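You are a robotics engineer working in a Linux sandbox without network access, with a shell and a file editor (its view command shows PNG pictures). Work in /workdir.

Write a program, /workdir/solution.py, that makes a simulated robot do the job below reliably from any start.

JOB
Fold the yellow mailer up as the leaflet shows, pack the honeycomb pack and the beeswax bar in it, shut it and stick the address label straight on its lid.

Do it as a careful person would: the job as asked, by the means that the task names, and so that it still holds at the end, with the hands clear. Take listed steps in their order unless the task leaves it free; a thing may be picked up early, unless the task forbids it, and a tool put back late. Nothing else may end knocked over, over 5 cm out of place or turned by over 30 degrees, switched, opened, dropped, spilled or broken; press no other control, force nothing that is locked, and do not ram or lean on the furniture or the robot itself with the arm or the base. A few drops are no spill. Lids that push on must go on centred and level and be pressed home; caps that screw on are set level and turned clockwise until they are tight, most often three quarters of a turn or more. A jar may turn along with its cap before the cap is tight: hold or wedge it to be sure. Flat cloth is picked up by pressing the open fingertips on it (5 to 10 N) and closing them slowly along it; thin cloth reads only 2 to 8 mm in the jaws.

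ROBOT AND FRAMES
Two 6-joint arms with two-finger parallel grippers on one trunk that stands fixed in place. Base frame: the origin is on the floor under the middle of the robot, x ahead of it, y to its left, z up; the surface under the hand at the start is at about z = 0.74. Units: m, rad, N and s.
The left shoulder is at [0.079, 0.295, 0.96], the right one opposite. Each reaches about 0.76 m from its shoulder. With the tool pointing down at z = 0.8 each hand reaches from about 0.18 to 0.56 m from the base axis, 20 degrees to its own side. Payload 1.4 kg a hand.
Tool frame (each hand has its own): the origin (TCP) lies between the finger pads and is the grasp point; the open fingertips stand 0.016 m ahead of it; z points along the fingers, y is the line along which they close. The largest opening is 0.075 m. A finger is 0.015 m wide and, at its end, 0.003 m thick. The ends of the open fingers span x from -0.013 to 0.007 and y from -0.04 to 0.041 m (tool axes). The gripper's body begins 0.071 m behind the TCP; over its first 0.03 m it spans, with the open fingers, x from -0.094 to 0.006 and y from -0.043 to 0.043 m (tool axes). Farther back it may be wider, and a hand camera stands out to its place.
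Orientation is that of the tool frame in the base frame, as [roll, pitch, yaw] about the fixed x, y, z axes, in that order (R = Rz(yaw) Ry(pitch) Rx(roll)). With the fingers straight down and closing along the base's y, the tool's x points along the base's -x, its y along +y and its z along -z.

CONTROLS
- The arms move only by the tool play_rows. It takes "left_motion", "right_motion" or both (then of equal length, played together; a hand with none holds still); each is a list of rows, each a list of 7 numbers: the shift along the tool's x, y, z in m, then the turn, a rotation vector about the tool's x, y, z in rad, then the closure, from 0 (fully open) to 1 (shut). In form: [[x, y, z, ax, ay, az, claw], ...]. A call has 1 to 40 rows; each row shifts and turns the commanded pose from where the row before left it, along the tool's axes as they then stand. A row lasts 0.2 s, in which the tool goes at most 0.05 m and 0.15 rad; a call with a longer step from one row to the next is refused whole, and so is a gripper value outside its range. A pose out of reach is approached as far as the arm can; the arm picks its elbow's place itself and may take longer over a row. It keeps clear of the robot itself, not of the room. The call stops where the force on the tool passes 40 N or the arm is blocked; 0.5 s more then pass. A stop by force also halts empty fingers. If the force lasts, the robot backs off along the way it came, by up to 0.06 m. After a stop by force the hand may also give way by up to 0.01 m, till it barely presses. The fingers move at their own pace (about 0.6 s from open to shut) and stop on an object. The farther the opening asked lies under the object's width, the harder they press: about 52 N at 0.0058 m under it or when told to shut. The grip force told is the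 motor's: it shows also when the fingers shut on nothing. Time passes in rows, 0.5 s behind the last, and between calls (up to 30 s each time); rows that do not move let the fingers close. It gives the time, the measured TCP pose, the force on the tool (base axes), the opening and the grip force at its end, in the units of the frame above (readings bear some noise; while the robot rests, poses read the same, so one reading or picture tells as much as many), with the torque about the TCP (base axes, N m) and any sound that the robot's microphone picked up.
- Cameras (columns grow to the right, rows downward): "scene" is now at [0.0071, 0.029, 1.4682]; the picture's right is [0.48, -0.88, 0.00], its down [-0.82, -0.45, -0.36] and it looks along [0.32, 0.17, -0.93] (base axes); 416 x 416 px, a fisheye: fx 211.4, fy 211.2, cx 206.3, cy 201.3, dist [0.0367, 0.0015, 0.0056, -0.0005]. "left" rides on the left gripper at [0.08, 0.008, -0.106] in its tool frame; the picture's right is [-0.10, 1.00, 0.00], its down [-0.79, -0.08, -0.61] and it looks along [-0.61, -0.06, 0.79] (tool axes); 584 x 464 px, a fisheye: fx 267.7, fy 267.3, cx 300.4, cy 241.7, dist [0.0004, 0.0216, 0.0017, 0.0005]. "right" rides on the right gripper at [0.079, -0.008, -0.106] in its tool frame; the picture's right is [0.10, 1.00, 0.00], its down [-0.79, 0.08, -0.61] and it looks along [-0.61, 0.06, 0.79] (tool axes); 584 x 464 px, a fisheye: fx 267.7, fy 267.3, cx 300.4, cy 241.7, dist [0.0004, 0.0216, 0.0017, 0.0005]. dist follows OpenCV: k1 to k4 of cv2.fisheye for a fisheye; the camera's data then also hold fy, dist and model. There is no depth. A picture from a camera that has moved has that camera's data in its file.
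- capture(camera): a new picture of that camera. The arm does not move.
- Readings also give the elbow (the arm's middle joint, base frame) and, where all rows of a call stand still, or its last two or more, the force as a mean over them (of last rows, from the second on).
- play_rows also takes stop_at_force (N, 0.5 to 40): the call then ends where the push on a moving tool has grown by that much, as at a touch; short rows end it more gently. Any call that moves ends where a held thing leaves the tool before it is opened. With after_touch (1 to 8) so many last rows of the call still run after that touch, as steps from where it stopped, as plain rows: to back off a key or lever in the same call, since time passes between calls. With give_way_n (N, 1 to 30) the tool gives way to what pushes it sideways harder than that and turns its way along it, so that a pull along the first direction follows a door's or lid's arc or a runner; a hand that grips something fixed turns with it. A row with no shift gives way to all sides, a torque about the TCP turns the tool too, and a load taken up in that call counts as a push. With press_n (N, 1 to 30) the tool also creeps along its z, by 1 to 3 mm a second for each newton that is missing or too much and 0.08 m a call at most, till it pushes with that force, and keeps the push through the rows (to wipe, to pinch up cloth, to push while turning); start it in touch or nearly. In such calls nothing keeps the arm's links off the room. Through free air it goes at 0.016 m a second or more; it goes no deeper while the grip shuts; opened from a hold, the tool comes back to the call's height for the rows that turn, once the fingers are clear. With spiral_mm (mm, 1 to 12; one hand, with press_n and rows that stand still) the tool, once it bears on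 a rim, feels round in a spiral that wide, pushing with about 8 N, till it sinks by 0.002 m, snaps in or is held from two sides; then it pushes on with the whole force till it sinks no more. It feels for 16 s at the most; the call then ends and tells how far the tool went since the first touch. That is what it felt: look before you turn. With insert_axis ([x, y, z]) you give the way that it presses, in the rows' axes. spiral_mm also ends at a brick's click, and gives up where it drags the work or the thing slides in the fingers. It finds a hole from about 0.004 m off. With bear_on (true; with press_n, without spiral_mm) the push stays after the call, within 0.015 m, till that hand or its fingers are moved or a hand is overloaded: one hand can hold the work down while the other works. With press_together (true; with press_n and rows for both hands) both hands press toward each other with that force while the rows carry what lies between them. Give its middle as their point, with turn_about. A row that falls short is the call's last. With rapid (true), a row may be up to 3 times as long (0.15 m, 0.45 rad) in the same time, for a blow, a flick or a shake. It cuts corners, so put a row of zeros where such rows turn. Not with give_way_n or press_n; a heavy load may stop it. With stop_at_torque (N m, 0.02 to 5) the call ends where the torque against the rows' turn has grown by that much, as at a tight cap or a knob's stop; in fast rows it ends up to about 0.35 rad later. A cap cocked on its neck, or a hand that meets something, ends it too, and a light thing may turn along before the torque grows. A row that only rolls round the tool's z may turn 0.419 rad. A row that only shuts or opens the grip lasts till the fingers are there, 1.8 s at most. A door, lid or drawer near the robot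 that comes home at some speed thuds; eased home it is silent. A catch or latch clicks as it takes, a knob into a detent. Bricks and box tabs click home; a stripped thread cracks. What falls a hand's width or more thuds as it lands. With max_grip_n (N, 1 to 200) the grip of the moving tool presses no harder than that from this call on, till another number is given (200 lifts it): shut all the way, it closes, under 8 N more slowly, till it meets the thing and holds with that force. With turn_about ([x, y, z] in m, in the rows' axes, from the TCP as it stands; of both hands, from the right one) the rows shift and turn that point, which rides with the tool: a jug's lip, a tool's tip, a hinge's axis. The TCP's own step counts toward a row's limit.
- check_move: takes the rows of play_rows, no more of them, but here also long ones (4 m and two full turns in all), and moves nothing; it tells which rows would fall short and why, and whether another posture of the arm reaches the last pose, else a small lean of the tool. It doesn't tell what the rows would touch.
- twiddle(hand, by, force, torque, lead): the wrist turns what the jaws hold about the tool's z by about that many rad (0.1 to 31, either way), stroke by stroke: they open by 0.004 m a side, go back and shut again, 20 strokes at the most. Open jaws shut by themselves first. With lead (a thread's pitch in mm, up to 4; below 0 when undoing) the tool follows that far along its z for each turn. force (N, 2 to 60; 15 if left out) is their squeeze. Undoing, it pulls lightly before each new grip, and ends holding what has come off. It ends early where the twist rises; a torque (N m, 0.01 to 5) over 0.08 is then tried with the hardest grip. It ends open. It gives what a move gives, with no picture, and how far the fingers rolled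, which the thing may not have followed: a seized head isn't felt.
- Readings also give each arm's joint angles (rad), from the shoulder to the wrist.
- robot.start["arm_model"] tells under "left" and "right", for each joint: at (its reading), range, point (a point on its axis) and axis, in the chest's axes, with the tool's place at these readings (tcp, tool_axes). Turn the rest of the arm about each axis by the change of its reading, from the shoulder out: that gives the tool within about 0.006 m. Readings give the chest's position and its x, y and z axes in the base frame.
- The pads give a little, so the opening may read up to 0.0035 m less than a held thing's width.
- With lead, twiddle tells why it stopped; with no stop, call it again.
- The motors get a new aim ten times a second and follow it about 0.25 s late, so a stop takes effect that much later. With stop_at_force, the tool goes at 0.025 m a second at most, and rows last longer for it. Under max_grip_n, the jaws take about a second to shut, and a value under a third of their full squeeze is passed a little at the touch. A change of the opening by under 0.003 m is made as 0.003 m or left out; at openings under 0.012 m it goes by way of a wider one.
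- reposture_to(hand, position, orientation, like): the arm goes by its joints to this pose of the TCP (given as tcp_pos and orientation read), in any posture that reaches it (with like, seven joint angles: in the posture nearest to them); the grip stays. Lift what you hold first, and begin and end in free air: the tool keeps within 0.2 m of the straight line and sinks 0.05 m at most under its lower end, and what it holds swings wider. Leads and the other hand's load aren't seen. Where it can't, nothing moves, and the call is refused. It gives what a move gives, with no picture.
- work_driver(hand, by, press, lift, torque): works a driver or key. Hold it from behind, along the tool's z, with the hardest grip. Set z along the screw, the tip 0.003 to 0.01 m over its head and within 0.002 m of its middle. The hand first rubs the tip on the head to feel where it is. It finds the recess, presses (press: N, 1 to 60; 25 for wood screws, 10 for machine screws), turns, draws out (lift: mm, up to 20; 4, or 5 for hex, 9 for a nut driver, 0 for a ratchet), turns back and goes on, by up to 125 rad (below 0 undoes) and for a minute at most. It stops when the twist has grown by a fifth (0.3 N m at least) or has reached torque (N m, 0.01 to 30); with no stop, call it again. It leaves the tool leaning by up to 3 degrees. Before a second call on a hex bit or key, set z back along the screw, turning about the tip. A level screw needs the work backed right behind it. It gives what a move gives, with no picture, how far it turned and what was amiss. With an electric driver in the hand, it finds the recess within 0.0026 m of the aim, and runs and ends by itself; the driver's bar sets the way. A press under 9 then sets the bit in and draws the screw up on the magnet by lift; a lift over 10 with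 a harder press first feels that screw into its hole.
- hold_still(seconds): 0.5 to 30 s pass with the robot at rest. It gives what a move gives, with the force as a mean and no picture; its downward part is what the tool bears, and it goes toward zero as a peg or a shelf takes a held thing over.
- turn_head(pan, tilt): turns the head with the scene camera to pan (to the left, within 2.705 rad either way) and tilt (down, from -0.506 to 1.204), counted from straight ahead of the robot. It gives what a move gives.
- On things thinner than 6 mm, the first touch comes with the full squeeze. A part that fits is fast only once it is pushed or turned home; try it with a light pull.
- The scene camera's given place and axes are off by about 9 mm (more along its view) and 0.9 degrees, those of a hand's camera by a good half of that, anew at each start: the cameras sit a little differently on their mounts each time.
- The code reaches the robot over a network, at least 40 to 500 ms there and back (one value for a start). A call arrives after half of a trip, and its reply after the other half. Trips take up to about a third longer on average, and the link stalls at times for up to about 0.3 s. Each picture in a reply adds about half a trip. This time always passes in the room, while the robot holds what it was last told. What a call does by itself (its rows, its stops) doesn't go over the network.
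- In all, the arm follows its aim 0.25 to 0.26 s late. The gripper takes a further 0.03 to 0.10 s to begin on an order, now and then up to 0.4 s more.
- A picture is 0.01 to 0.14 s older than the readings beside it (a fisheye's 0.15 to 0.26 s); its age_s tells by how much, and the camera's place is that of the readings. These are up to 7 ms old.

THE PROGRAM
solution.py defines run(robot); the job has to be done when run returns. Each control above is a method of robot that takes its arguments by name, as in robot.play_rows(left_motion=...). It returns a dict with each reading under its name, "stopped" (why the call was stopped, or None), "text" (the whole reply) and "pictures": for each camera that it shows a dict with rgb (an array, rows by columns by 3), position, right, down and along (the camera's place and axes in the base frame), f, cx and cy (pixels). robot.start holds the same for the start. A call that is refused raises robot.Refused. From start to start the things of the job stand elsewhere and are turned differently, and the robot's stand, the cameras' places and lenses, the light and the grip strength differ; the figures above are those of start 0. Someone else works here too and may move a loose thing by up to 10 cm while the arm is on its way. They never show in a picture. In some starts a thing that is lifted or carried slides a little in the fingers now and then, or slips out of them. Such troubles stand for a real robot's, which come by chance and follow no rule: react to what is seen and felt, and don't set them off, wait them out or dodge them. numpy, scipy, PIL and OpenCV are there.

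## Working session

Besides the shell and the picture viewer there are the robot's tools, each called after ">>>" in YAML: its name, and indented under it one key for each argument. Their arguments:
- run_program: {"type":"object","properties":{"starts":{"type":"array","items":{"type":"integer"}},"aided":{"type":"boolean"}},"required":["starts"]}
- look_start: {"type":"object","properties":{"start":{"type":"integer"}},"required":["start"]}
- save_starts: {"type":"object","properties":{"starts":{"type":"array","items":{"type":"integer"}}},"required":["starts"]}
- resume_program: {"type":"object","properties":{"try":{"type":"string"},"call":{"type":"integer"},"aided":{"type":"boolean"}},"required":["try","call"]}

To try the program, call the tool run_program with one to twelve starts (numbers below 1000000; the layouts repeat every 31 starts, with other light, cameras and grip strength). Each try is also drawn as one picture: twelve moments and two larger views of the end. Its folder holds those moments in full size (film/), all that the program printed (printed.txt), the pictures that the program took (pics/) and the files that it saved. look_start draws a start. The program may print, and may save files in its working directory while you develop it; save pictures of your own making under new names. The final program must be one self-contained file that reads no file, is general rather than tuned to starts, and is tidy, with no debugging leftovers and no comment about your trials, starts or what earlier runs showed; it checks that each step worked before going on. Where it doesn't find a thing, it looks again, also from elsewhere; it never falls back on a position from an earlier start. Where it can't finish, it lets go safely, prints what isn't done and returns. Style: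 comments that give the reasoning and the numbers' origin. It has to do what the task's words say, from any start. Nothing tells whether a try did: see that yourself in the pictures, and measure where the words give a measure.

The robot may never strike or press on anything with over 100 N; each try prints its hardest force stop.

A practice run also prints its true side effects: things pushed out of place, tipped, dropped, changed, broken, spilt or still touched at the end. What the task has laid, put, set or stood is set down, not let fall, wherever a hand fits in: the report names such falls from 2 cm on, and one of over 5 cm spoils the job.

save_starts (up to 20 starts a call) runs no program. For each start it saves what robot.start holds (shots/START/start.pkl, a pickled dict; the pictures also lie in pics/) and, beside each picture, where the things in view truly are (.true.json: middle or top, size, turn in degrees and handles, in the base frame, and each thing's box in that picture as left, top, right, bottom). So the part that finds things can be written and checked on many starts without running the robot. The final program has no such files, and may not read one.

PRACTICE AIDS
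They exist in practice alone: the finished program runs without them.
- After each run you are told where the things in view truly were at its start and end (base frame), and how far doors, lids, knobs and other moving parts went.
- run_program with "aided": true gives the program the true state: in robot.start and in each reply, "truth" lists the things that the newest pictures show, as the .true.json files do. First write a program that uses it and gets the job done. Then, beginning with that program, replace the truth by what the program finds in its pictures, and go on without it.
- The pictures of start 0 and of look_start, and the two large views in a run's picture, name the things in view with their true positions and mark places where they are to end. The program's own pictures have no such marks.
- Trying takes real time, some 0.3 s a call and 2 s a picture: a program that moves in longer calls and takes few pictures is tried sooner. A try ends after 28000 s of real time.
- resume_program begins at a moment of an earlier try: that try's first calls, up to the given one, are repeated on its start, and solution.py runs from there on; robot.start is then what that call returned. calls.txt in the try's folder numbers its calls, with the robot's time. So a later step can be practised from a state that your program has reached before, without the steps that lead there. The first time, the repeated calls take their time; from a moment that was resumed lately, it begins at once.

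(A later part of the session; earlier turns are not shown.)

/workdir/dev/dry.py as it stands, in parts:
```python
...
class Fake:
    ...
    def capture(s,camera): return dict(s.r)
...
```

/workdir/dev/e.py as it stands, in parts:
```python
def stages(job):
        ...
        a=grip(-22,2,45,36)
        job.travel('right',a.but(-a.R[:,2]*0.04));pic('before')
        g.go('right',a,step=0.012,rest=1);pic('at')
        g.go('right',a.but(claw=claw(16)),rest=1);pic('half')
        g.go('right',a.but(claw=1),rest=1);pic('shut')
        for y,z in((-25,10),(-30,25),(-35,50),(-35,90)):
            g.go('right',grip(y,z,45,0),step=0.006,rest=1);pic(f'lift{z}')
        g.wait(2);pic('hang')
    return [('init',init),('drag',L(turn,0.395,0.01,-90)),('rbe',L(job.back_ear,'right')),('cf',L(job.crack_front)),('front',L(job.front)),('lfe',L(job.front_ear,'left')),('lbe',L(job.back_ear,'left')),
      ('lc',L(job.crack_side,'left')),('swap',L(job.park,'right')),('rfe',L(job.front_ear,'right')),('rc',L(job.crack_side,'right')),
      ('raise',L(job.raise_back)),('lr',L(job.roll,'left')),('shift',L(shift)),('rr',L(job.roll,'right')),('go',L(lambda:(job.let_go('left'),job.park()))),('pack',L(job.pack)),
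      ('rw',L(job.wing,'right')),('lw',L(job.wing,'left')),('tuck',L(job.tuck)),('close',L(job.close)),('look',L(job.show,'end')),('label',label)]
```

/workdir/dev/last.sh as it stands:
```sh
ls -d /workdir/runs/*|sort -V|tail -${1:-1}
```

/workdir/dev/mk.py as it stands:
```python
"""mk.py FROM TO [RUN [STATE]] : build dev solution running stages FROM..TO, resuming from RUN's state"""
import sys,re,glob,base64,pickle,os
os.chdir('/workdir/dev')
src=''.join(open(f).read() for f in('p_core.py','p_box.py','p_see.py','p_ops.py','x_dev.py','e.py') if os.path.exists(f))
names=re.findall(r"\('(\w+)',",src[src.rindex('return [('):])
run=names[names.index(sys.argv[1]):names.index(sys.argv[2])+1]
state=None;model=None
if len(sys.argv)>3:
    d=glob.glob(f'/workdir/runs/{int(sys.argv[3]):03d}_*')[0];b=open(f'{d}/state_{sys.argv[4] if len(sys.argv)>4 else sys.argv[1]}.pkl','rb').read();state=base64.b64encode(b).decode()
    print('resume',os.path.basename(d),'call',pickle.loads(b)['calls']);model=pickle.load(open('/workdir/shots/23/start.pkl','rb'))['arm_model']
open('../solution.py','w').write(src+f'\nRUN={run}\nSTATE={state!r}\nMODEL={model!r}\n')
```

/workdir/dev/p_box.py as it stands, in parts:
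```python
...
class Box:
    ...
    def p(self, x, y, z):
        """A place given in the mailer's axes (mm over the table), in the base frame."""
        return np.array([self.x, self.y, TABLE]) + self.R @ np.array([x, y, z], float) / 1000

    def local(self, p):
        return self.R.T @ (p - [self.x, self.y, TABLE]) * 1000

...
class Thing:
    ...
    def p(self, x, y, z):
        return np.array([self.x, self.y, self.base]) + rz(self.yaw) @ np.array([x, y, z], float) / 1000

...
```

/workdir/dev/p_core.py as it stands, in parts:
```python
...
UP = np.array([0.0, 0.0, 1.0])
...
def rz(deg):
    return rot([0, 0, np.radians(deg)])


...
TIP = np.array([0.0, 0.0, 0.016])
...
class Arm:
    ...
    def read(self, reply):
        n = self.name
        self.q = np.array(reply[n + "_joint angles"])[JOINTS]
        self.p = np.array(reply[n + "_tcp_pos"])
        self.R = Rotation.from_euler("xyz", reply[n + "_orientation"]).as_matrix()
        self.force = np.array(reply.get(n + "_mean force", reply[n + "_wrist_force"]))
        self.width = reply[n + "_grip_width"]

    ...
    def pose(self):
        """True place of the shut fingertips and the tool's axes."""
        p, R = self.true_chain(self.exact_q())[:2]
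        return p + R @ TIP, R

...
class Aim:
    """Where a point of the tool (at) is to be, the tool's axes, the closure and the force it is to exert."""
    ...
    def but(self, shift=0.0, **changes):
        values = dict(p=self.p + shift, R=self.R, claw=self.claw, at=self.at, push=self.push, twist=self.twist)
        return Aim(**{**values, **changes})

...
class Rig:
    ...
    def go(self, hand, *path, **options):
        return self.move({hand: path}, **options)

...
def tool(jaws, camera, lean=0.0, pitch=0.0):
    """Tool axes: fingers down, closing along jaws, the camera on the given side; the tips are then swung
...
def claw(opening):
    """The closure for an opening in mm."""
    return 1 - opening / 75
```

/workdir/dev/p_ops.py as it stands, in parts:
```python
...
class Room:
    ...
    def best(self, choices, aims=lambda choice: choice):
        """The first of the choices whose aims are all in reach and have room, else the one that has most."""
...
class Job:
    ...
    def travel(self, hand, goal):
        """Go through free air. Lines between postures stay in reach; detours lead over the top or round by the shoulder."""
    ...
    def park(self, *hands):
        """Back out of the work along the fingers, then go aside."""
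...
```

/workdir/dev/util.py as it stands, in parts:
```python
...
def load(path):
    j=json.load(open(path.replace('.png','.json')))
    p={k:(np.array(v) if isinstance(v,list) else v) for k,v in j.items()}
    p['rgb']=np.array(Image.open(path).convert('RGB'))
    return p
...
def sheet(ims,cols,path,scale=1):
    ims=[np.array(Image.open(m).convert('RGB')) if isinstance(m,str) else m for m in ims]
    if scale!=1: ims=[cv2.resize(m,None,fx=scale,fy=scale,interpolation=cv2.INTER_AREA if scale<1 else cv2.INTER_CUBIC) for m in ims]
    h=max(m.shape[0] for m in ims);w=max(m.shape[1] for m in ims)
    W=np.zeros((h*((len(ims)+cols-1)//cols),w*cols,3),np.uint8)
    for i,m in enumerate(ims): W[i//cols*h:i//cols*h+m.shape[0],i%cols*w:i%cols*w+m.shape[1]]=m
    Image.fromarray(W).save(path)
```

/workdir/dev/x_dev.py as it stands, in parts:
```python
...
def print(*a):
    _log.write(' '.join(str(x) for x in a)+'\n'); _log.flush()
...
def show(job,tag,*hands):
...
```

```bash
cd /workdir/dev; cat $(./last.sh)/log.txt | sed -E 's/ +/ /g'; python3 - <<'E'
import util,glob,subprocess
d=subprocess.getoutput('./last.sh');F=sorted(glob.glob(d+'/pics/*left.png'));print(len(F))
util.sheet([util.load(f)['rgb'][40:340,140:460] for f in F],3,'/workdir/v.png',1.3)
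E
```

```text
== label 534.3 247 0
tight left label 0.64
1 before r:[371. -33.9 102.9] lag[ 0.2 -1. -2.4] F[-1.9 1.6 -0.6]
 label [0.385, -0.329, 0.815] -125.0 0 [0.815, 0.816] [0.05, 0.08, 0.0]
2 at r:[386.5 -11.4 75.8] lag[ 0.7 -2.5 -1.2] F[-0.4 -2.1 1.1]
 label [0.385, -0.329, 0.815] -125.0 0 [0.815, 0.816] [0.05, 0.08, 0.0]
3 half r:[386.9 -11.4 75.2] lag[ 1.2 -2.5 -1.8] F[-0.3 -1.9 0.9]
 label [0.385, -0.329, 0.816] -125.0 0 [0.815, 0.817] [0.05, 0.08, 0.0]
stopped: stopped in row 1 (right hand): the force on the tool passed its limit at 40 N (the readings are from after the stop); the commanded pose is now the measured one []
5 shut r:[389.8 -5.7 85.9] lag[0. 0. 0.] F[-0.4 -0.1 0.9] w0.2 g50
 label [0.391, -0.332, 0.824] -125.0 0 [0.815, 0.834] [0.05, 0.08, 0.0]
6 lift10 r:[385.8 -10.2 86.4] lag[1.7 1.2 1.4] F[ 1.5 0.9 -2.2] w0.2 g50
 label [0.386, -0.329, 0.824] -125.0 0 [0.814, 0.834] [0.05, 0.08, 0.0]
7 lift25 r:[383.5 -15.7 100.2] lag[2. 0. 0.2] F[ 0.3 0.3 -2.7] w0.2 g50
 label [0.38, -0.326, 0.832] -125.0 22 [0.815, 0.849] [0.05, 0.08, 0.0]
8 lift50 r:[379.6 -19.2 123.9] lag[ 0.7 0.8 -1.1] F[ 1.1 0.8 -2.3] w0.2 g50
 label [0.371, -0.318, 0.844] -125.0 46 [0.815, 0.873] [0.05, 0.08, 0.0]
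9 lift90 r:[378.4 -18.8 163.9] lag[-0.5 1.1 -1.1] F[ 0.6 -0.2 -1.6] w0.2 g50
 label [0.37, -0.316, 0.882] -125.0 49 [0.852, 0.912] [0.05, 0.08, 0.0]
10 hang r:[378.3 -19. 165. ] lag[-0.6 1. -0. ] F[ 0.3 0.7 -1.3] w0.2 g50
 label [0.37, -0.316, 0.883] -125.0 49 [0.853, 0.914] [0.05, 0.08, 0.0]
9
```

View /workdir/v.png

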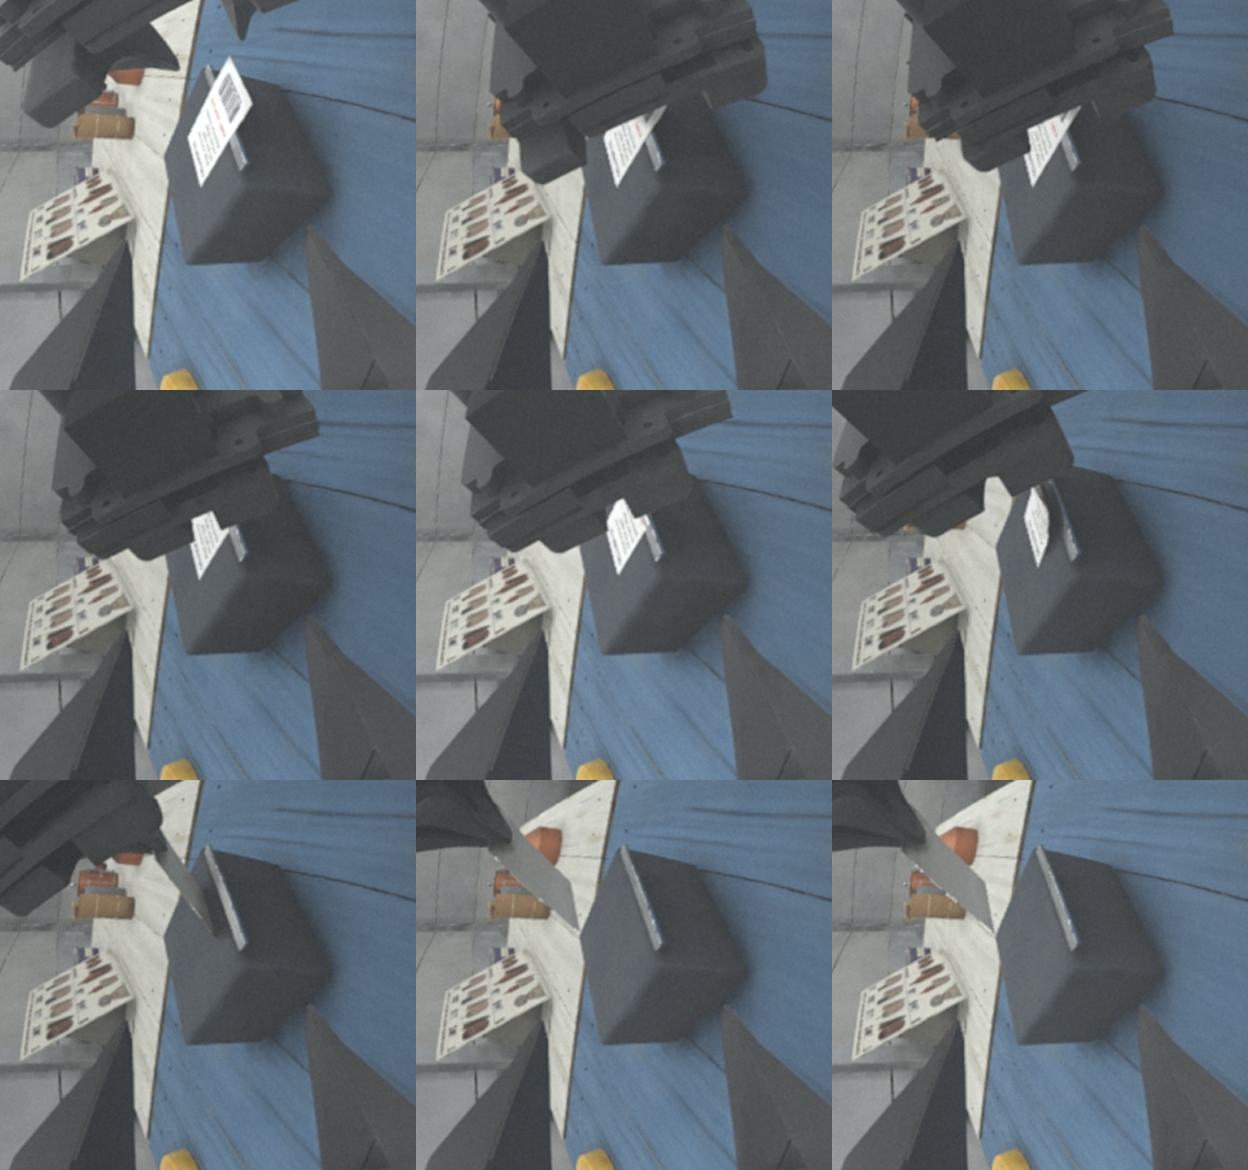

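```bash
cd /workdir/dev; python3 - <<'E'
s=open('e.py').read()
s=s.replace("    return [('init'","""    def lay():
        g=job.rig;box=job.box;A=job.arms['right'];top=61.5
        def scn(tag,*h):
            job.show(tag,*h)
            r=job.rig.robot.capture(camera='left')
            t=[t for t in r.get('truth',[]) if t['name']=='address label']
            if t: print('   label',box.local(np.array(t[0]['centre'])),round(t[0]['yaw']-box.yaw),t[0]['tilt'],(np.array(t[0]['foot_top_z'])-0.74)*1000)
        tip,R=A.pose();c=(np.array([0.370,-0.316,0.883])-tip)@R*1000;print('in hand',c);out=c[2]+40
        way=np.sign(R[:,0]@rz(-125)@X)
        def grip(y,z,tilt,opening=0): return Aim(box.p(21,y,top+z),box.R@tool(Y,way*X,90-tilt,0),claw(opening))
        T=40;first=grip(40-out*np.cos(np.radians(T+4)),out*np.sin(np.radians(T+4))+15,T);last=grip(40-out+1.5,8,T)
        room=job.room('left',beside=[first,last.but(claw=claw(14))])
        C=[Aim(box.p(15,24,top),box.R@tool(rz(yaw)@Y,rz(yaw)@-X,0,pitch),1,TIP+[0.006,0,0]) for pitch in(20,30,40,50) for yaw in(0,20,-20,40,-40,60)]
        dab=room.best(C,lambda a:[a,a.but(-a.R[:,2]*0.05)]);print(dab.R)
        job.travel('left',dab.but(-dab.R[:,2]*0.08+UP*0.02,claw=0))
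        job.travel('right',first);scn('over','right')
        g.go('right',first.but(-UP*0.015),step=0.005,rest=1);scn('touch','right')
        for z in(30,18,8):
            g.go('right',grip(40-np.sqrt(out**2-1.15*z*z),z,T),step=0.004,rest=1);scn(f'z{z}','right')
        g.go('left',dab.but(-dab.R[:,2]*0.02),rest=1);g.go('left',dab,dab.but(push=-UP*6),step=0.005,rest=2);scn('dab','left','right')
        g.go('left',dab,dab.but(-dab.R[:,2]*0.06+UP*0.02,claw=0),step=0.02);scn('undab','left')
        a=A.aim;g.go('right',a.but(a.R[:,1]*np.sign(a.R[2,1])*0.006,claw=claw(12)),rest=2);scn('open','right')
        a=A.aim
        for d in(8,16,26,40):
            g.go('right',a.but(box.R@-Y*d/1000),step=0.004,rest=1);scn(f'back{d}','right')
    return [('init'""").replace("('label',label)]","('label',label),('lay',lay)]")
open('e.py','w').write(s)
E
python3 mk.py lay lay 46 end; python3 dry.py 23; cat /tmp/dry/log.txt | head
```

```text
resume 046_start23 call 267
lay : hh 3@15, r.lid 5@43, l.lid 0@29, r.tuck 6@43
time 29 calls 14
== lay 0.0 267 0
in hand [-1.   5.2 26. ]
tight left lay 0.25
[[ 0.   1.  -0. ]
 [ 0.6 -0.1 -0.8]
 [-0.8  0.  -0.6]]
```

```bash
cd /workdir/dev; sed -i "s/beside=\[first,last.but(claw=claw(14))\]/beside=[last.but(claw=claw(14))]/; s/job.travel('left',dab.but(-dab.R\[:,2\]\*0.08+UP\*0.02,claw=0))/job.travel('left',dab.but(-dab.R[:,2]*0.11+box.R@Y*0.02,claw=0))/; s/for pitch in(20,30,40,50) for yaw in(0,20,-20,40,-40,60)/for pitch in(20,30,40,50) for yaw in(-90,-70,-50,-30,-110,-130)/" e.py; python3 mk.py lay lay 46 end; python3 dry.py 23; cat /tmp/dry/log.txt | head; python3 view.py /tmp/dry "((0,30),(90,20),(0,89))" 17 29
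```

```text
resume 046_start23 call 267
out of reach left [470.  97. 897.] 0.0204 [  20.6   52.1   44.7   87.4   62.2 -103.4]
lay : r.lid 5@45, l.lid 0@31, r.tuck 6@45
time 29 calls 14
== lay 0.0 267 0
in hand [-1.   5.2 26. ]
tight left lay 0.22
[[ 0.5  0.8 -0.3]
 [ 0.7 -0.5 -0.4]
 [-0.5  0.  -0.9]]
out of reach left [470.  97. 897.] 0.0204 [  20.6   52.1   44.7   87.4   62.2 -103.4]
```

View /workdir/v.png

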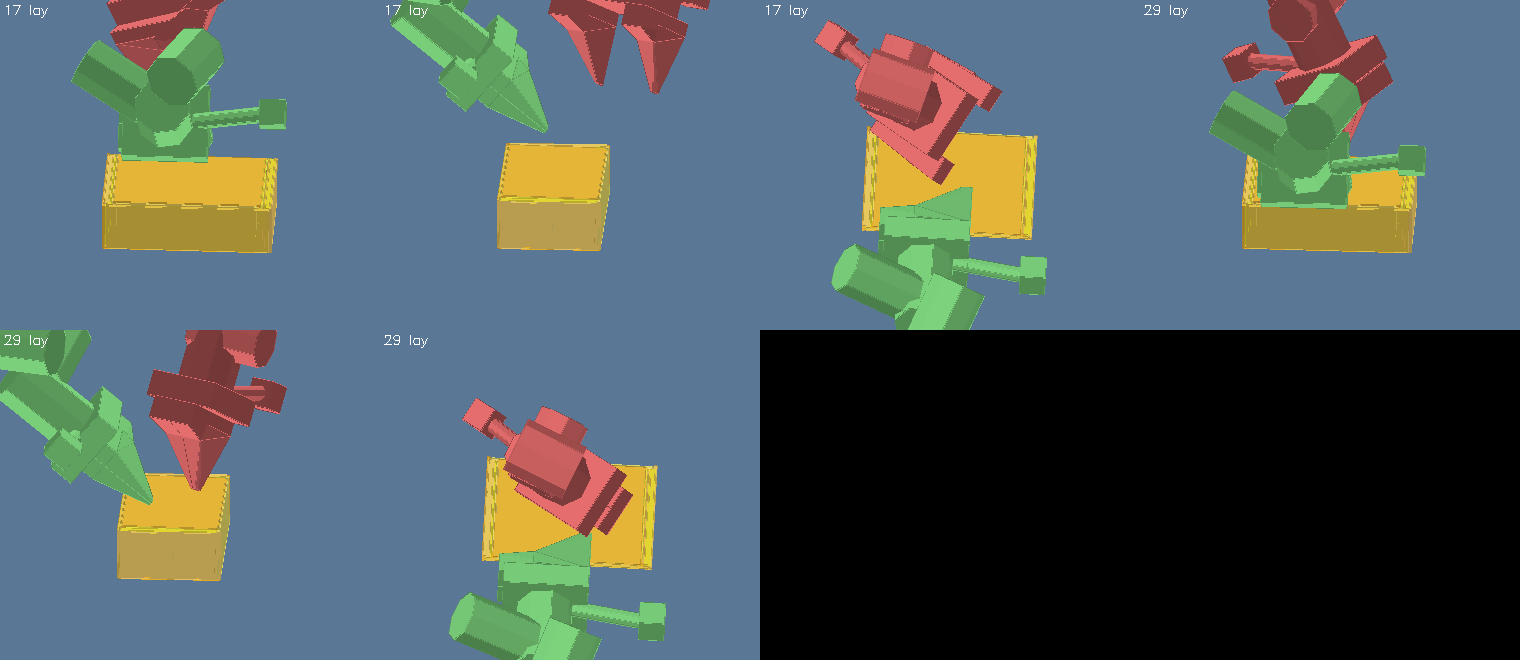

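```bash
cd /workdir/dev; sed -i "s/beside=\[last.but(claw=claw(14))\]/beside=[last.but(claw=claw(14))],but=['lid','left wing','right wing','tuck']/; s/for yaw in(-90,-70,-50,-30,-110,-130)/for yaw in(0,-15,-30)/;s/for pitch in(20,30,40,50) for yaw in(0/for pitch in(30,40,50) for yaw in(0/" e.py; python3 mk.py lay lay 46 end; python3 dry.py 23; cat /tmp/dry/log.txt | head
```

```text
resume 046_start23 call 267
lay : r.lid 5@43, l.lid 0@29, hh 18@33, r.tuck 6@43
time 28 calls 14
== lay 0.0 267 0
in hand [-1.   5.2 26. ]
[[ 0.   1.  -0. ]
 [ 0.9 -0.1 -0.5]
 [-0.5  0.  -0.9]]
```

>>> resume_program:
  try: "046_start23"
  call: 267
  aided: true

```text
start 23: the program ran to its end; ended at 594 s after 26 calls; force stops 1, the hardest at 40 N; side effects: hp label is still touched; picture: runs/047_start23/film.png
truly, at the start (base frame, m): yellow mailer middle [0.359, -0.012, 0.741], turned -89.0 degrees; honeycomb pack middle [0.346, 0.441, 0.753], turned -119.0 degrees; yellow mailer inside top [0.363, -0.011, 0.743], turned -89.0 degrees; beeswax bar middle [0.333, 0.31, 0.75], turned 158.0 degrees; address label middle [0.385, -0.329, 0.815], turned -125.0 degrees; yellow mailer right outer wall middle [0.36, -0.139, 0.741], turned to -0.0 degrees (shut 90.0, open 0.0); yellow mailer right front ear middle [0.274, -0.133, 0.741], turned to -0.0 degrees (shut 90.0, open 0.0); yellow mailer right wall top middle [0.361, -0.171, 0.741], turned to 0.0 degrees (shut 90.0, open 0.0); yellow mailer front wall middle [0.271, -0.012, 0.741], turned to 0.0 degrees (shut 90.0, open 0.0); yellow mailer right inner wall middle [0.361, -0.203, 0.741], turned to 0.0 degrees (shut 90.0, open 0.0); yellow mailer right back ear middle [0.447, -0.132, 0.741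], turned to 0.0 degrees (shut 90.0, open 0.0); yellow mailer back wall middle [0.447, -0.011, 0.741], turned to -0.0 degrees (shut 90.0, open 0.0); yellow mailer left inner wall middle [0.357, 0.18, 0.741], turned to 0.0 degrees (shut 90.0, open 0.0); yellow mailer left front ear middle [0.271, 0.109, 0.741], turned to -0.0 degrees (shut 90.0, open 0.0); yellow mailer left outer wall middle [0.358, 0.116, 0.741], turned to -0.0 degrees (shut 90.0, open 0.0); yellow mailer right lid wing middle [0.536, -0.118, 0.741], turned to 0.0 degrees (shut 90.0, open 0.0)
truly, at the end (base frame, m): yellow mailer middle [0.362, 0.066, 0.741], turned -103.0 degrees; address label middle [0.361, 0.046, 0.808], turned -103.0 degrees; yellow mailer lid middle [0.363, 0.066, 0.798], turned to 90.3 degrees (shut 90.0, open 0.0); yellow mailer tuck flap middle [0.307, 0.079, 0.771], turned to 89.3 degrees (shut 90.0, open 0.0); yellow mailer front wall middle [0.304, 0.079, 0.77], turned to 89.2 degrees (shut 90.0, open 0.0); yellow mailer right wall top middle [0.341, -0.027, 0.8], turned to 90.0 degrees (shut 90.0, open 0.0); yellow mailer right lid wing middle [0.342, -0.018, 0.777], turned to 92.9 degrees (shut 90.0, open 0.0); yellow mailer right front ear middle [0.308, -0.019, 0.77], turned to 89.5 degrees (shut 90.0, open 0.0); yellow mailer right inner wall middle [0.341, -0.023, 0.771], turned to 89.3 degrees (shut 90.0, open 0.0); yellow mailer right outer wall middle [0.34, -0.03, 0.771], turned to 89.5 degrees (shut 90.0, open 0.0); yellow mailer back wall middle [0.419, 0.053, 0.771], turned to 91.2 degrees (shut 90.0, open 0.0); yellow mailer left lid wing middle [0.381, 0.149, 0.777], turned to 93.7 degrees (shut 90.0, open 0.0); yellow mailer left wall top middle [0.384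, 0.159, 0.8], turned to 86.4 degrees (shut 90.0, open 0.0); yellow mailer left inner wall middle [0.383, 0.155, 0.771], turned to 92.9 degrees (shut 90.0, open 0.0); yellow mailer left outer wall middle [0.385, 0.162, 0.771], turned to 89.5 degrees (shut 90.0, open 0.0); mailer leaflet middle [0.674, 0.401, 0.873], turned -82.0 degrees
truly, parts that move: yellow mailer right outer wall turns from 90 (shut) to 0 (open) degrees: -0 at the start, -0 to 89.5 on the way, 89.5 at the end; yellow mailer right front ear turns from 90 (shut) to 0 (open) degrees: -0 at the start, -0 to 89.5 on the way, 89.5 at the end; yellow mailer right wall top turns from 90 (shut) to 0 (open) degrees: 0 at the start, 0 to 90.1 on the way, 90 at the end; yellow mailer front wall turns from 90 (shut) to 0 (open) degrees: 0 at the start, 0 to 89.2 on the way, 89.2 at the end; yellow mailer right inner wall turns from 90 (shut) to 0 (open) degrees: 0 at the start, 0 to 89.3 on the way, 89.3 at the end; yellow mailer right back ear turns from 90 (shut) to 0 (open) degrees: 0 at the start, 0 to 0 on the way, 0 at the end; yellow mailer back wall turns from 90 (shut) to 0 (open) degrees: -0 at the start, -0 to 91.3 on the way, 91.2 at the end; yellow mailer left inner wall turns from 90 (shut) to 0 (open) degrees: 0 at the start, 0 to 92.9 on the way, 92.9 at the end
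```

```bash
cd /workdir/dev; cat $(./last.sh)/log.txt | sed -E 's/ +/ /g'; python3 - <<'E'
import util,glob,subprocess
d=subprocess.getoutput('./last.sh');F=sorted(glob.glob(d+'/pics/*left.png'));print(len(F))
util.sheet([util.load(f)['rgb'][60:340,140:460] for f in F],4,'/workdir/v.png',1.1)
E
```

```text
== lay 561.4 267 0
in hand [-1. 5.2 26. ]
[[ 0. 1. -0. ]
 [ 0.9 -0.1 -0.5]
 [-0.5 0. -0.9]]
1 over r:[ 23. -8.6 122.7] lag[ 2. -1.2 0.3] F[ 4.3 -1. 0.3] w0.2 g50
 label [ 20.9 8. 104. ] 0 45 [ 76. 132.]
2 touch r:[ 21.8 -7.5 108.5] lag[ 0.8 -0.1 1.2] F[-0.3 -0.4 -0.1] w0.2 g50
 label [19.8 8.9 90. ] 0 45 [ 62. 117.]
3 z30 r:[ 20.8 -17.4 92.1] lag[-0.2 0.2 0.6] F[0.3 1.2 1.2] w0.2 g50
 label [19.9 6.9 81. ] 0 28 [ 61. 101.]
4 z18 r:[ 21.4 -22.9 78.9] lag[ 0.4 0.2 -0.6] F[4.9 0.3 0.6] w0.2 g50
 label [20.1 2.9 75. ] 0 14 [61. 88.]
5 z8 r:[ 21.1 -24.6 70.6] lag[0.1 0.8 1.1] F[ 2.3 -0.3 1.7] w0.2 g50
 label [20.1 2.9 71. ] 0 1 [61. 80.]
7 dab l:[11.4 24.5 61.4] lag[-3.6 0.5 -0.1] F[-0.3 -0.6 6.3] w0.0 g39 r:[ 21.1 -24.7 70.5] lag[0.1 0.7 1. ] F[2.4 0.1 1.6] w0.2 g50
 label [20.1 2.9 70. ] 0 1 [61. 80.]
8 undab l:[-16.3 25.5 132.9] lag[-1.3 1.5 -0.5] F[ 0.4 0.4 -2.5]
 label [20.1 2.9 70. ] 0 0 [61. 79.]
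9 open r:[ 22.7 -21.5 72.5] lag[ 1.7 0. -1.6] F[-0.4 -0.5 -2.5] M(0,-2,-1) lid=90 tuck=89
 label [20.3 -0.1 68. ] 0 2 [59. 76.]
10 back8 r:[ 20.5 -27.6 72.8] lag[-0.5 1.9 -1.3] F[-3.8 1.1 -2.3] M(1,-6,-2)
 label [20.5 -4.1 68. ] -2 2 [59. 77.]
11 back16 r:[ 20. -36.5 72. ] lag[-1. 1.1 -2.1] F[-4. 1.7 -2.9] M(1,-13,-4)
 label [ 22. -12. 68.] -4 2 [59. 77.]
12 back26 r:[ 19.4 -46.4 71.3] lag[-1.6 1.1 -2.8] F[-3.9 2.6 -2.7] M(2,-22,-7)
 label [ 22.5 -21. 68. ] -7 2 [59. 76.]
13 back40 r:[ 19.1 -61. 71.4] lag[-1.9 0.5 -2.7] F[-4.1 1.5 -0.8] M(4,-35,-10)
 label [ 24.2 -34.9 68. ] -10 1 [59. 77.]
13
```

View /workdir/v.png

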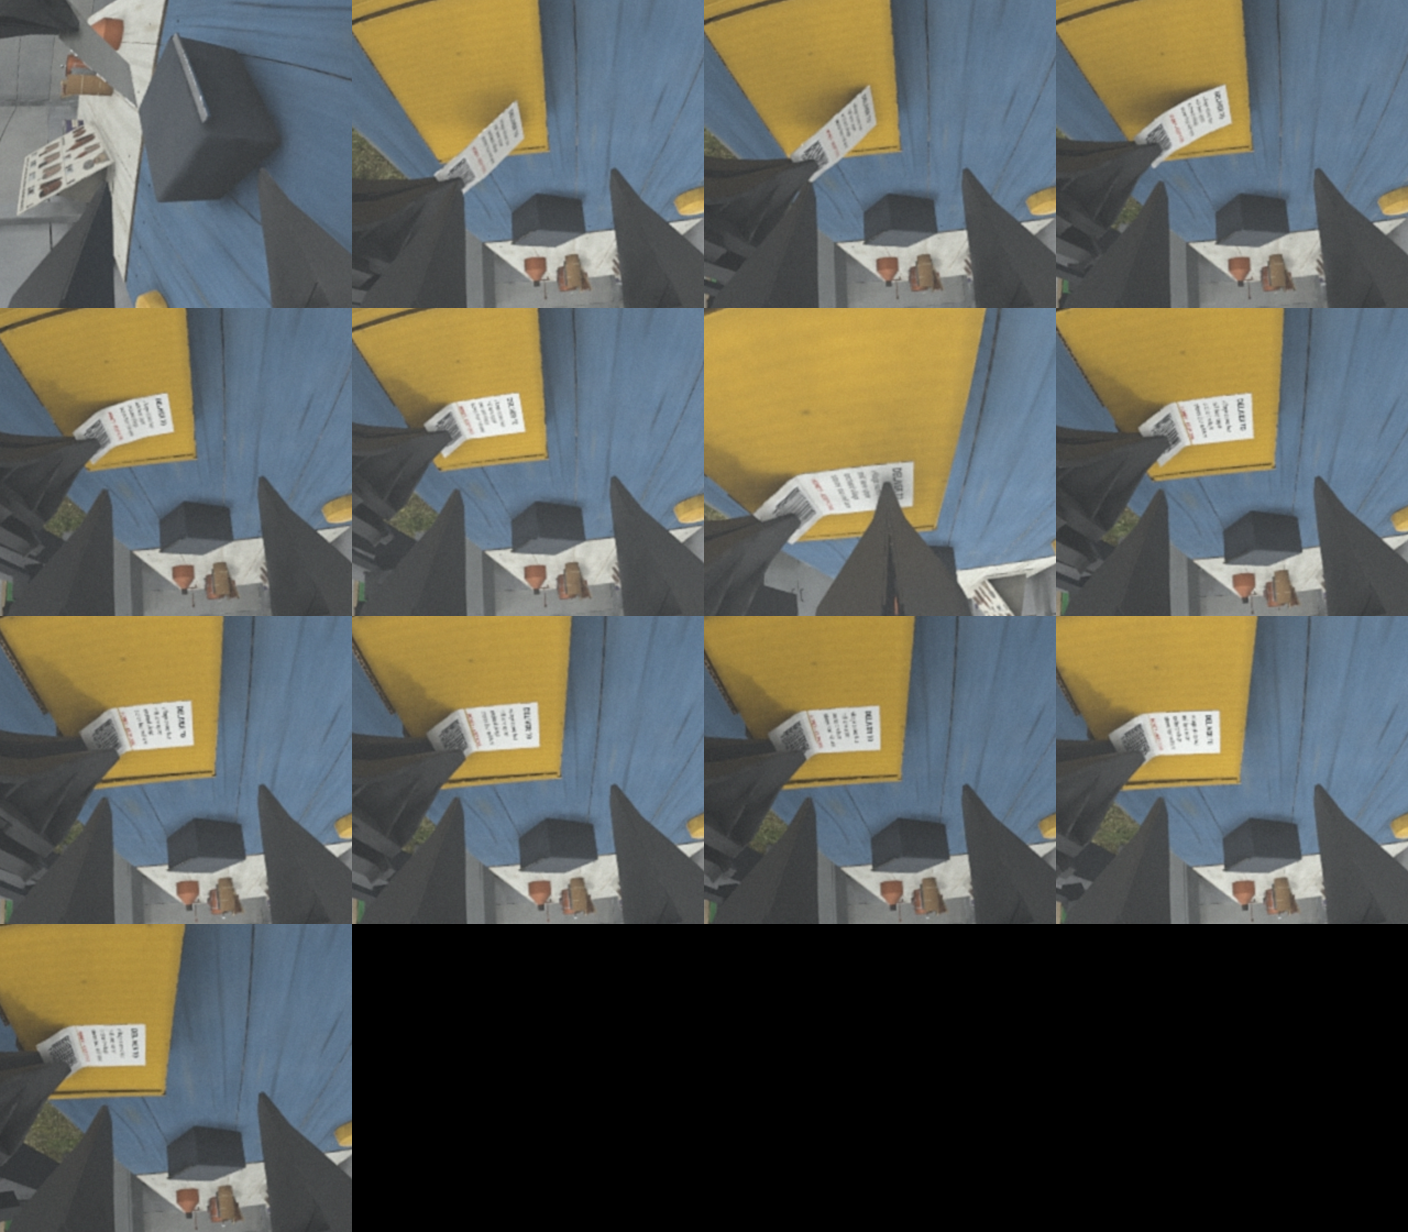

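```bash
cd /workdir/dev; python3 - <<'E'
s=open('e.py').read()
s=s.replace("""        g.go('left',dab,dab.but(-dab.R[:,2]*0.06+UP*0.02,claw=0),step=0.02);scn('undab','left')
""","").replace("dab.but(push=-UP*6)","dab.but(push=-UP*12)")
s=s.replace("""scn(f'back{d}','right')
""","""scn(f'back{d}','right','left')
        job.park('right');g.go('left',dab,dab.but(UP*0.02));scn('off','left')
        for y in(-28,-3):
            d=dab.but(box.R@Y*(y-24)/1000);g.go('left',d.but(UP*0.02));g.go('left',d,d.but(push=-UP*10),step=0.008,rest=2);scn(f'dab{y}','left');g.go('left',d,d.but(UP*0.02))
        scn('end','left')
""")
s=s.replace("for z in(30,18,8):","for z in(25,10):")
open('e.py','w').write(s)
E
python3 mk.py lay lay 46 end; python3 dry.py 23
```

```text
resume 046_start23 call 267
lay : r.lid 7@40, l.lid 0@58, hh 22@32, r.tuck 8@40
time 43 calls 20
```

>>> resume_program:
  try: "046_start23"
  call: 267
  aided: true

```text
start 23: the program ran to its end; ended at 610 s after 34 calls; force stops 0; side effects: none; picture: runs/048_start23/film.png
truly, at the start (base frame, m): yellow mailer middle [0.359, -0.012, 0.741], turned -89.0 degrees; honeycomb pack middle [0.346, 0.441, 0.753], turned -119.0 degrees; yellow mailer inside top [0.363, -0.011, 0.743], turned -89.0 degrees; beeswax bar middle [0.333, 0.31, 0.75], turned 158.0 degrees; address label middle [0.385, -0.329, 0.815], turned -125.0 degrees; yellow mailer right outer wall middle [0.36, -0.139, 0.741], turned to -0.0 degrees (shut 90.0, open 0.0); yellow mailer right front ear middle [0.274, -0.133, 0.741], turned to -0.0 degrees (shut 90.0, open 0.0); yellow mailer right wall top middle [0.361, -0.171, 0.741], turned to 0.0 degrees (shut 90.0, open 0.0); yellow mailer front wall middle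 [0.271, -0.012, 0.741], turned to 0.0 degrees (shut 90.0, open 0.0); yellow mailer right inner wall middle [0.361, -0.203, 0.741], turned to 0.0 degrees (shut 90.0, open 0.0); yellow mailer right back ear middle [0.447, -0.132, 0.741], turned to 0.0 degrees (shut 90.0, open 0.0); yellow mailer back wall middle [0.447, -0.011, 0.741], turned to -0.0 degrees (shut 90.0, open 0.0); yellow mailer left inner wall middle [0.357, 0.18, 0.741], turned to 0.0 degrees (shut 90.0, open 0.0); yellow mailer left front ear middle [0.271, 0.109, 0.741], turned to -0.0 degrees (shut 90.0, open 0.0); yellow mailer left outer wall middle [0.358, 0.116, 0.741], turned to -0.0 degrees (shut 90.0, open 0.0); yellow mailer right lid wing middle [0.536, -0.118, 0.741], turned to 0.0 degrees (shut 90.0, open 0.0)
truly, at the end (base frame, m): address label middle [0.395, 0.048, 0.799], turned -93.0 degrees; yellow mailer lid middle [0.397, 0.068, 0.797], turned to 91.1 degrees (shut 90.0, open 0.0); yellow mailer back wall middle [0.455, 0.065, 0.771], turned to 91.2 degrees (shut 90.0, open 0.0); yellow mailer tuck flap middle [0.34, 0.071, 0.769], turned to 88.5 degrees (shut 90.0, open 0.0); yellow mailer front wall middle [0.337, 0.071, 0.77], turned to 89.2 degrees (shut 90.0, open 0.0); yellow mailer right wall top middle [0.391, -0.027, 0.8], turned to 90.0 degrees (shut 90.0, open 0.0); yellow mailer right lid wing middle [0.392, -0.017, 0.776], turned to 92.9 degrees (shut 90.0, open 0.0); yellow mailer right inner wall middle [0.391, -0.023, 0.771], turned to 89.3 degrees (shut 90.0, open 0.0); yellow mailer right outer wall middle [0.391, -0.03, 0.771], turned to 89.5 degrees (shut 90.0, open 0.0); yellow mailer left wall top middle [0.401, 0.163, 0.8], turned to 86.4 degrees (shut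 90.0, open 0.0); yellow mailer left lid wing middle [0.401, 0.154, 0.776], turned to 93.7 degrees (shut 90.0, open 0.0); yellow mailer left inner wall middle [0.401, 0.16, 0.771], turned to 92.9 degrees (shut 90.0, open 0.0); yellow mailer left outer wall middle [0.402, 0.167, 0.771], turned to 89.5 degrees (shut 90.0, open 0.0); label feeder middle [0.421, -0.353, 0.777], turned -125.0 degrees; mailer leaflet middle [0.674, 0.401, 0.873], turned -82.0 degrees
truly, parts that move: yellow mailer right outer wall turns from 90 (shut) to 0 (open) degrees: -0 at the start, -0 to 89.5 on the way, 89.5 at the end; yellow mailer right front ear turns from 90 (shut) to 0 (open) degrees: -0 at the start, -0 to -0 on the way, -0 at the end; yellow mailer right wall top turns from 90 (shut) to 0 (open) degrees: 0 at the start, 0 to 90.1 on the way, 90 at the end; yellow mailer front wall turns from 90 (shut) to 0 (open) degrees: 0 at the start, 0 to 89.2 on the way, 89.2 at the end; yellow mailer right inner wall turns from 90 (shut) to 0 (open) degrees: 0 at the start, 0 to 89.3 on the way, 89.3 at the end; yellow mailer right back ear turns from 90 (shut) to 0 (open) degrees: 0 at the start, 0 to 0 on the way, 0 at the end; yellow mailer back wall turns from 90 (shut) to 0 (open) degrees: -0 at the start, -0 to 91.3 on the way, 91.2 at the end; yellow mailer left inner wall turns from 90 (shut) to 0 (open) degrees: 0 at the start, 0 to 92.9 on the way, 92.9 at the end
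```

```bash
cd /workdir/dev; cat $(./last.sh)/log.txt | sed -E 's/ +/ /g' | tail -n +10; python3 - <<'E'
import util,glob,subprocess
d=subprocess.getoutput('./last.sh');F=sorted(glob.glob(d+'/pics/*left.png'));print(len(F))
util.sheet([util.load(f)['rgb'][110:300,170:420] for f in F[-8:]],4,'/workdir/v.png',1.3)
E
```

```text
3 z25 r:[ 21.1 -19.8 86.3] lag[ 0.1 0.4 -0.2] F[-0.8 0.5 1.5] w0.2 g50
 label [20. 4.9 78. ] 0 23 [61. 95.]
4 z10 r:[ 21.4 -24.2 71.9] lag[0.4 0.9 0.4] F[0.4 1.2 2. ] w0.2 g50
 label [20.1 2.9 71. ] 0 0 [62. 81.]
6 dab l:[10.9 23.9 58.8] lag[-4.1 -0.1 -2.7] F[ 0.7 1.5 12.4] w0.0 g38 r:[ 21.5 -24.1 72.1] lag[0.5 0.9 0.6] F[0.3 0.7 1.2] w0.2 g50 lid=91 tuck=88
 label [20.1 2.9 70. ] 0 9 [59. 81.]
7 open r:[ 22.2 -20.8 74.2] lag[ 1.2 0.4 -1.9] F[ 0.5 -0.1 -2.2]
 label [20.2 0.9 69. ] 0 9 [59. 79.]
8 back8 r:[ 20. -27.9 74.3] lag[-1. 1.3 -1.8] F[-3.9 1. -2.2] l:[10.9 23.6 58.8] lag[-4.1 -0.4 -2.7] F[ 1.3 0.4 12.6] w0.0 g38
 label [20.2 0.9 68. ] 0 13 [59. 76.]
9 back16 r:[ 20.8 -36.8 73.9] lag[-0.2 0.4 -2.2] F[-3.6 1.3 -2. ] l:[10.9 23.6 58.8] lag[-4.1 -0.4 -2.7] F[-0.4 2.1 12.3] w0.0 g39
 label [20.3 -0.1 64. ] 0 8 [59. 70.]
10 back26 r:[ 20.4 -46.7 73.8] lag[-0.6 0.5 -2.3] F[ 1.2 0.7 -0.7] l:[10.9 23.5 58.8] lag[-4.1 -0.5 -2.7] F[ 0.2 0.3 11.8] w0.0 g38
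 label [20.4 -1.1 62. ] 0 6 [59. 65.]
11 back40 r:[ 20.1 -61. 73.2] lag[-0.9 0.3 -2.9] F[-2.6 0.6 -1.4] l:[10.9 23.5 58.8] lag[-4.1 -0.5 -2.7] F[ 0.3 0.4 11.9] w0.0 g39
 label [20.4 -1.1 61. ] 0 4 [59. 63.]
13 off l:[13.6 25.5 80.7] lag[-1.4 1.5 -0.8] F[ 0.2 0.7 -2.6] w0.0 g39
 label [20.4 -1.1 59. ] 0 2 [57. 61.]
15 dab-28 l:[ 7.4 -30.8 57.6] lag[-7.6 -2.8 -3.9] F[0.8 1.9 7.3] w0.0 g39
 label [20.4 -1.1 59. ] 0 2 [57. 61.]
18 dab-3 l:[ 9.6 -6. 58.3] lag[-5.4 -3. -3.2] F[0.4 0.9 8.4] w0.0 g39
 label [20.4 -1.1 59. ] 0 2 [57. 61.]
19 end l:[13.7 -1.1 80. ] lag[-1.3 1.9 -1.5] F[ 0.4 0. -1.4] w0.0 g39
 label [20.4 -1.1 59. ] 0 2 [57. 61.]
15
```

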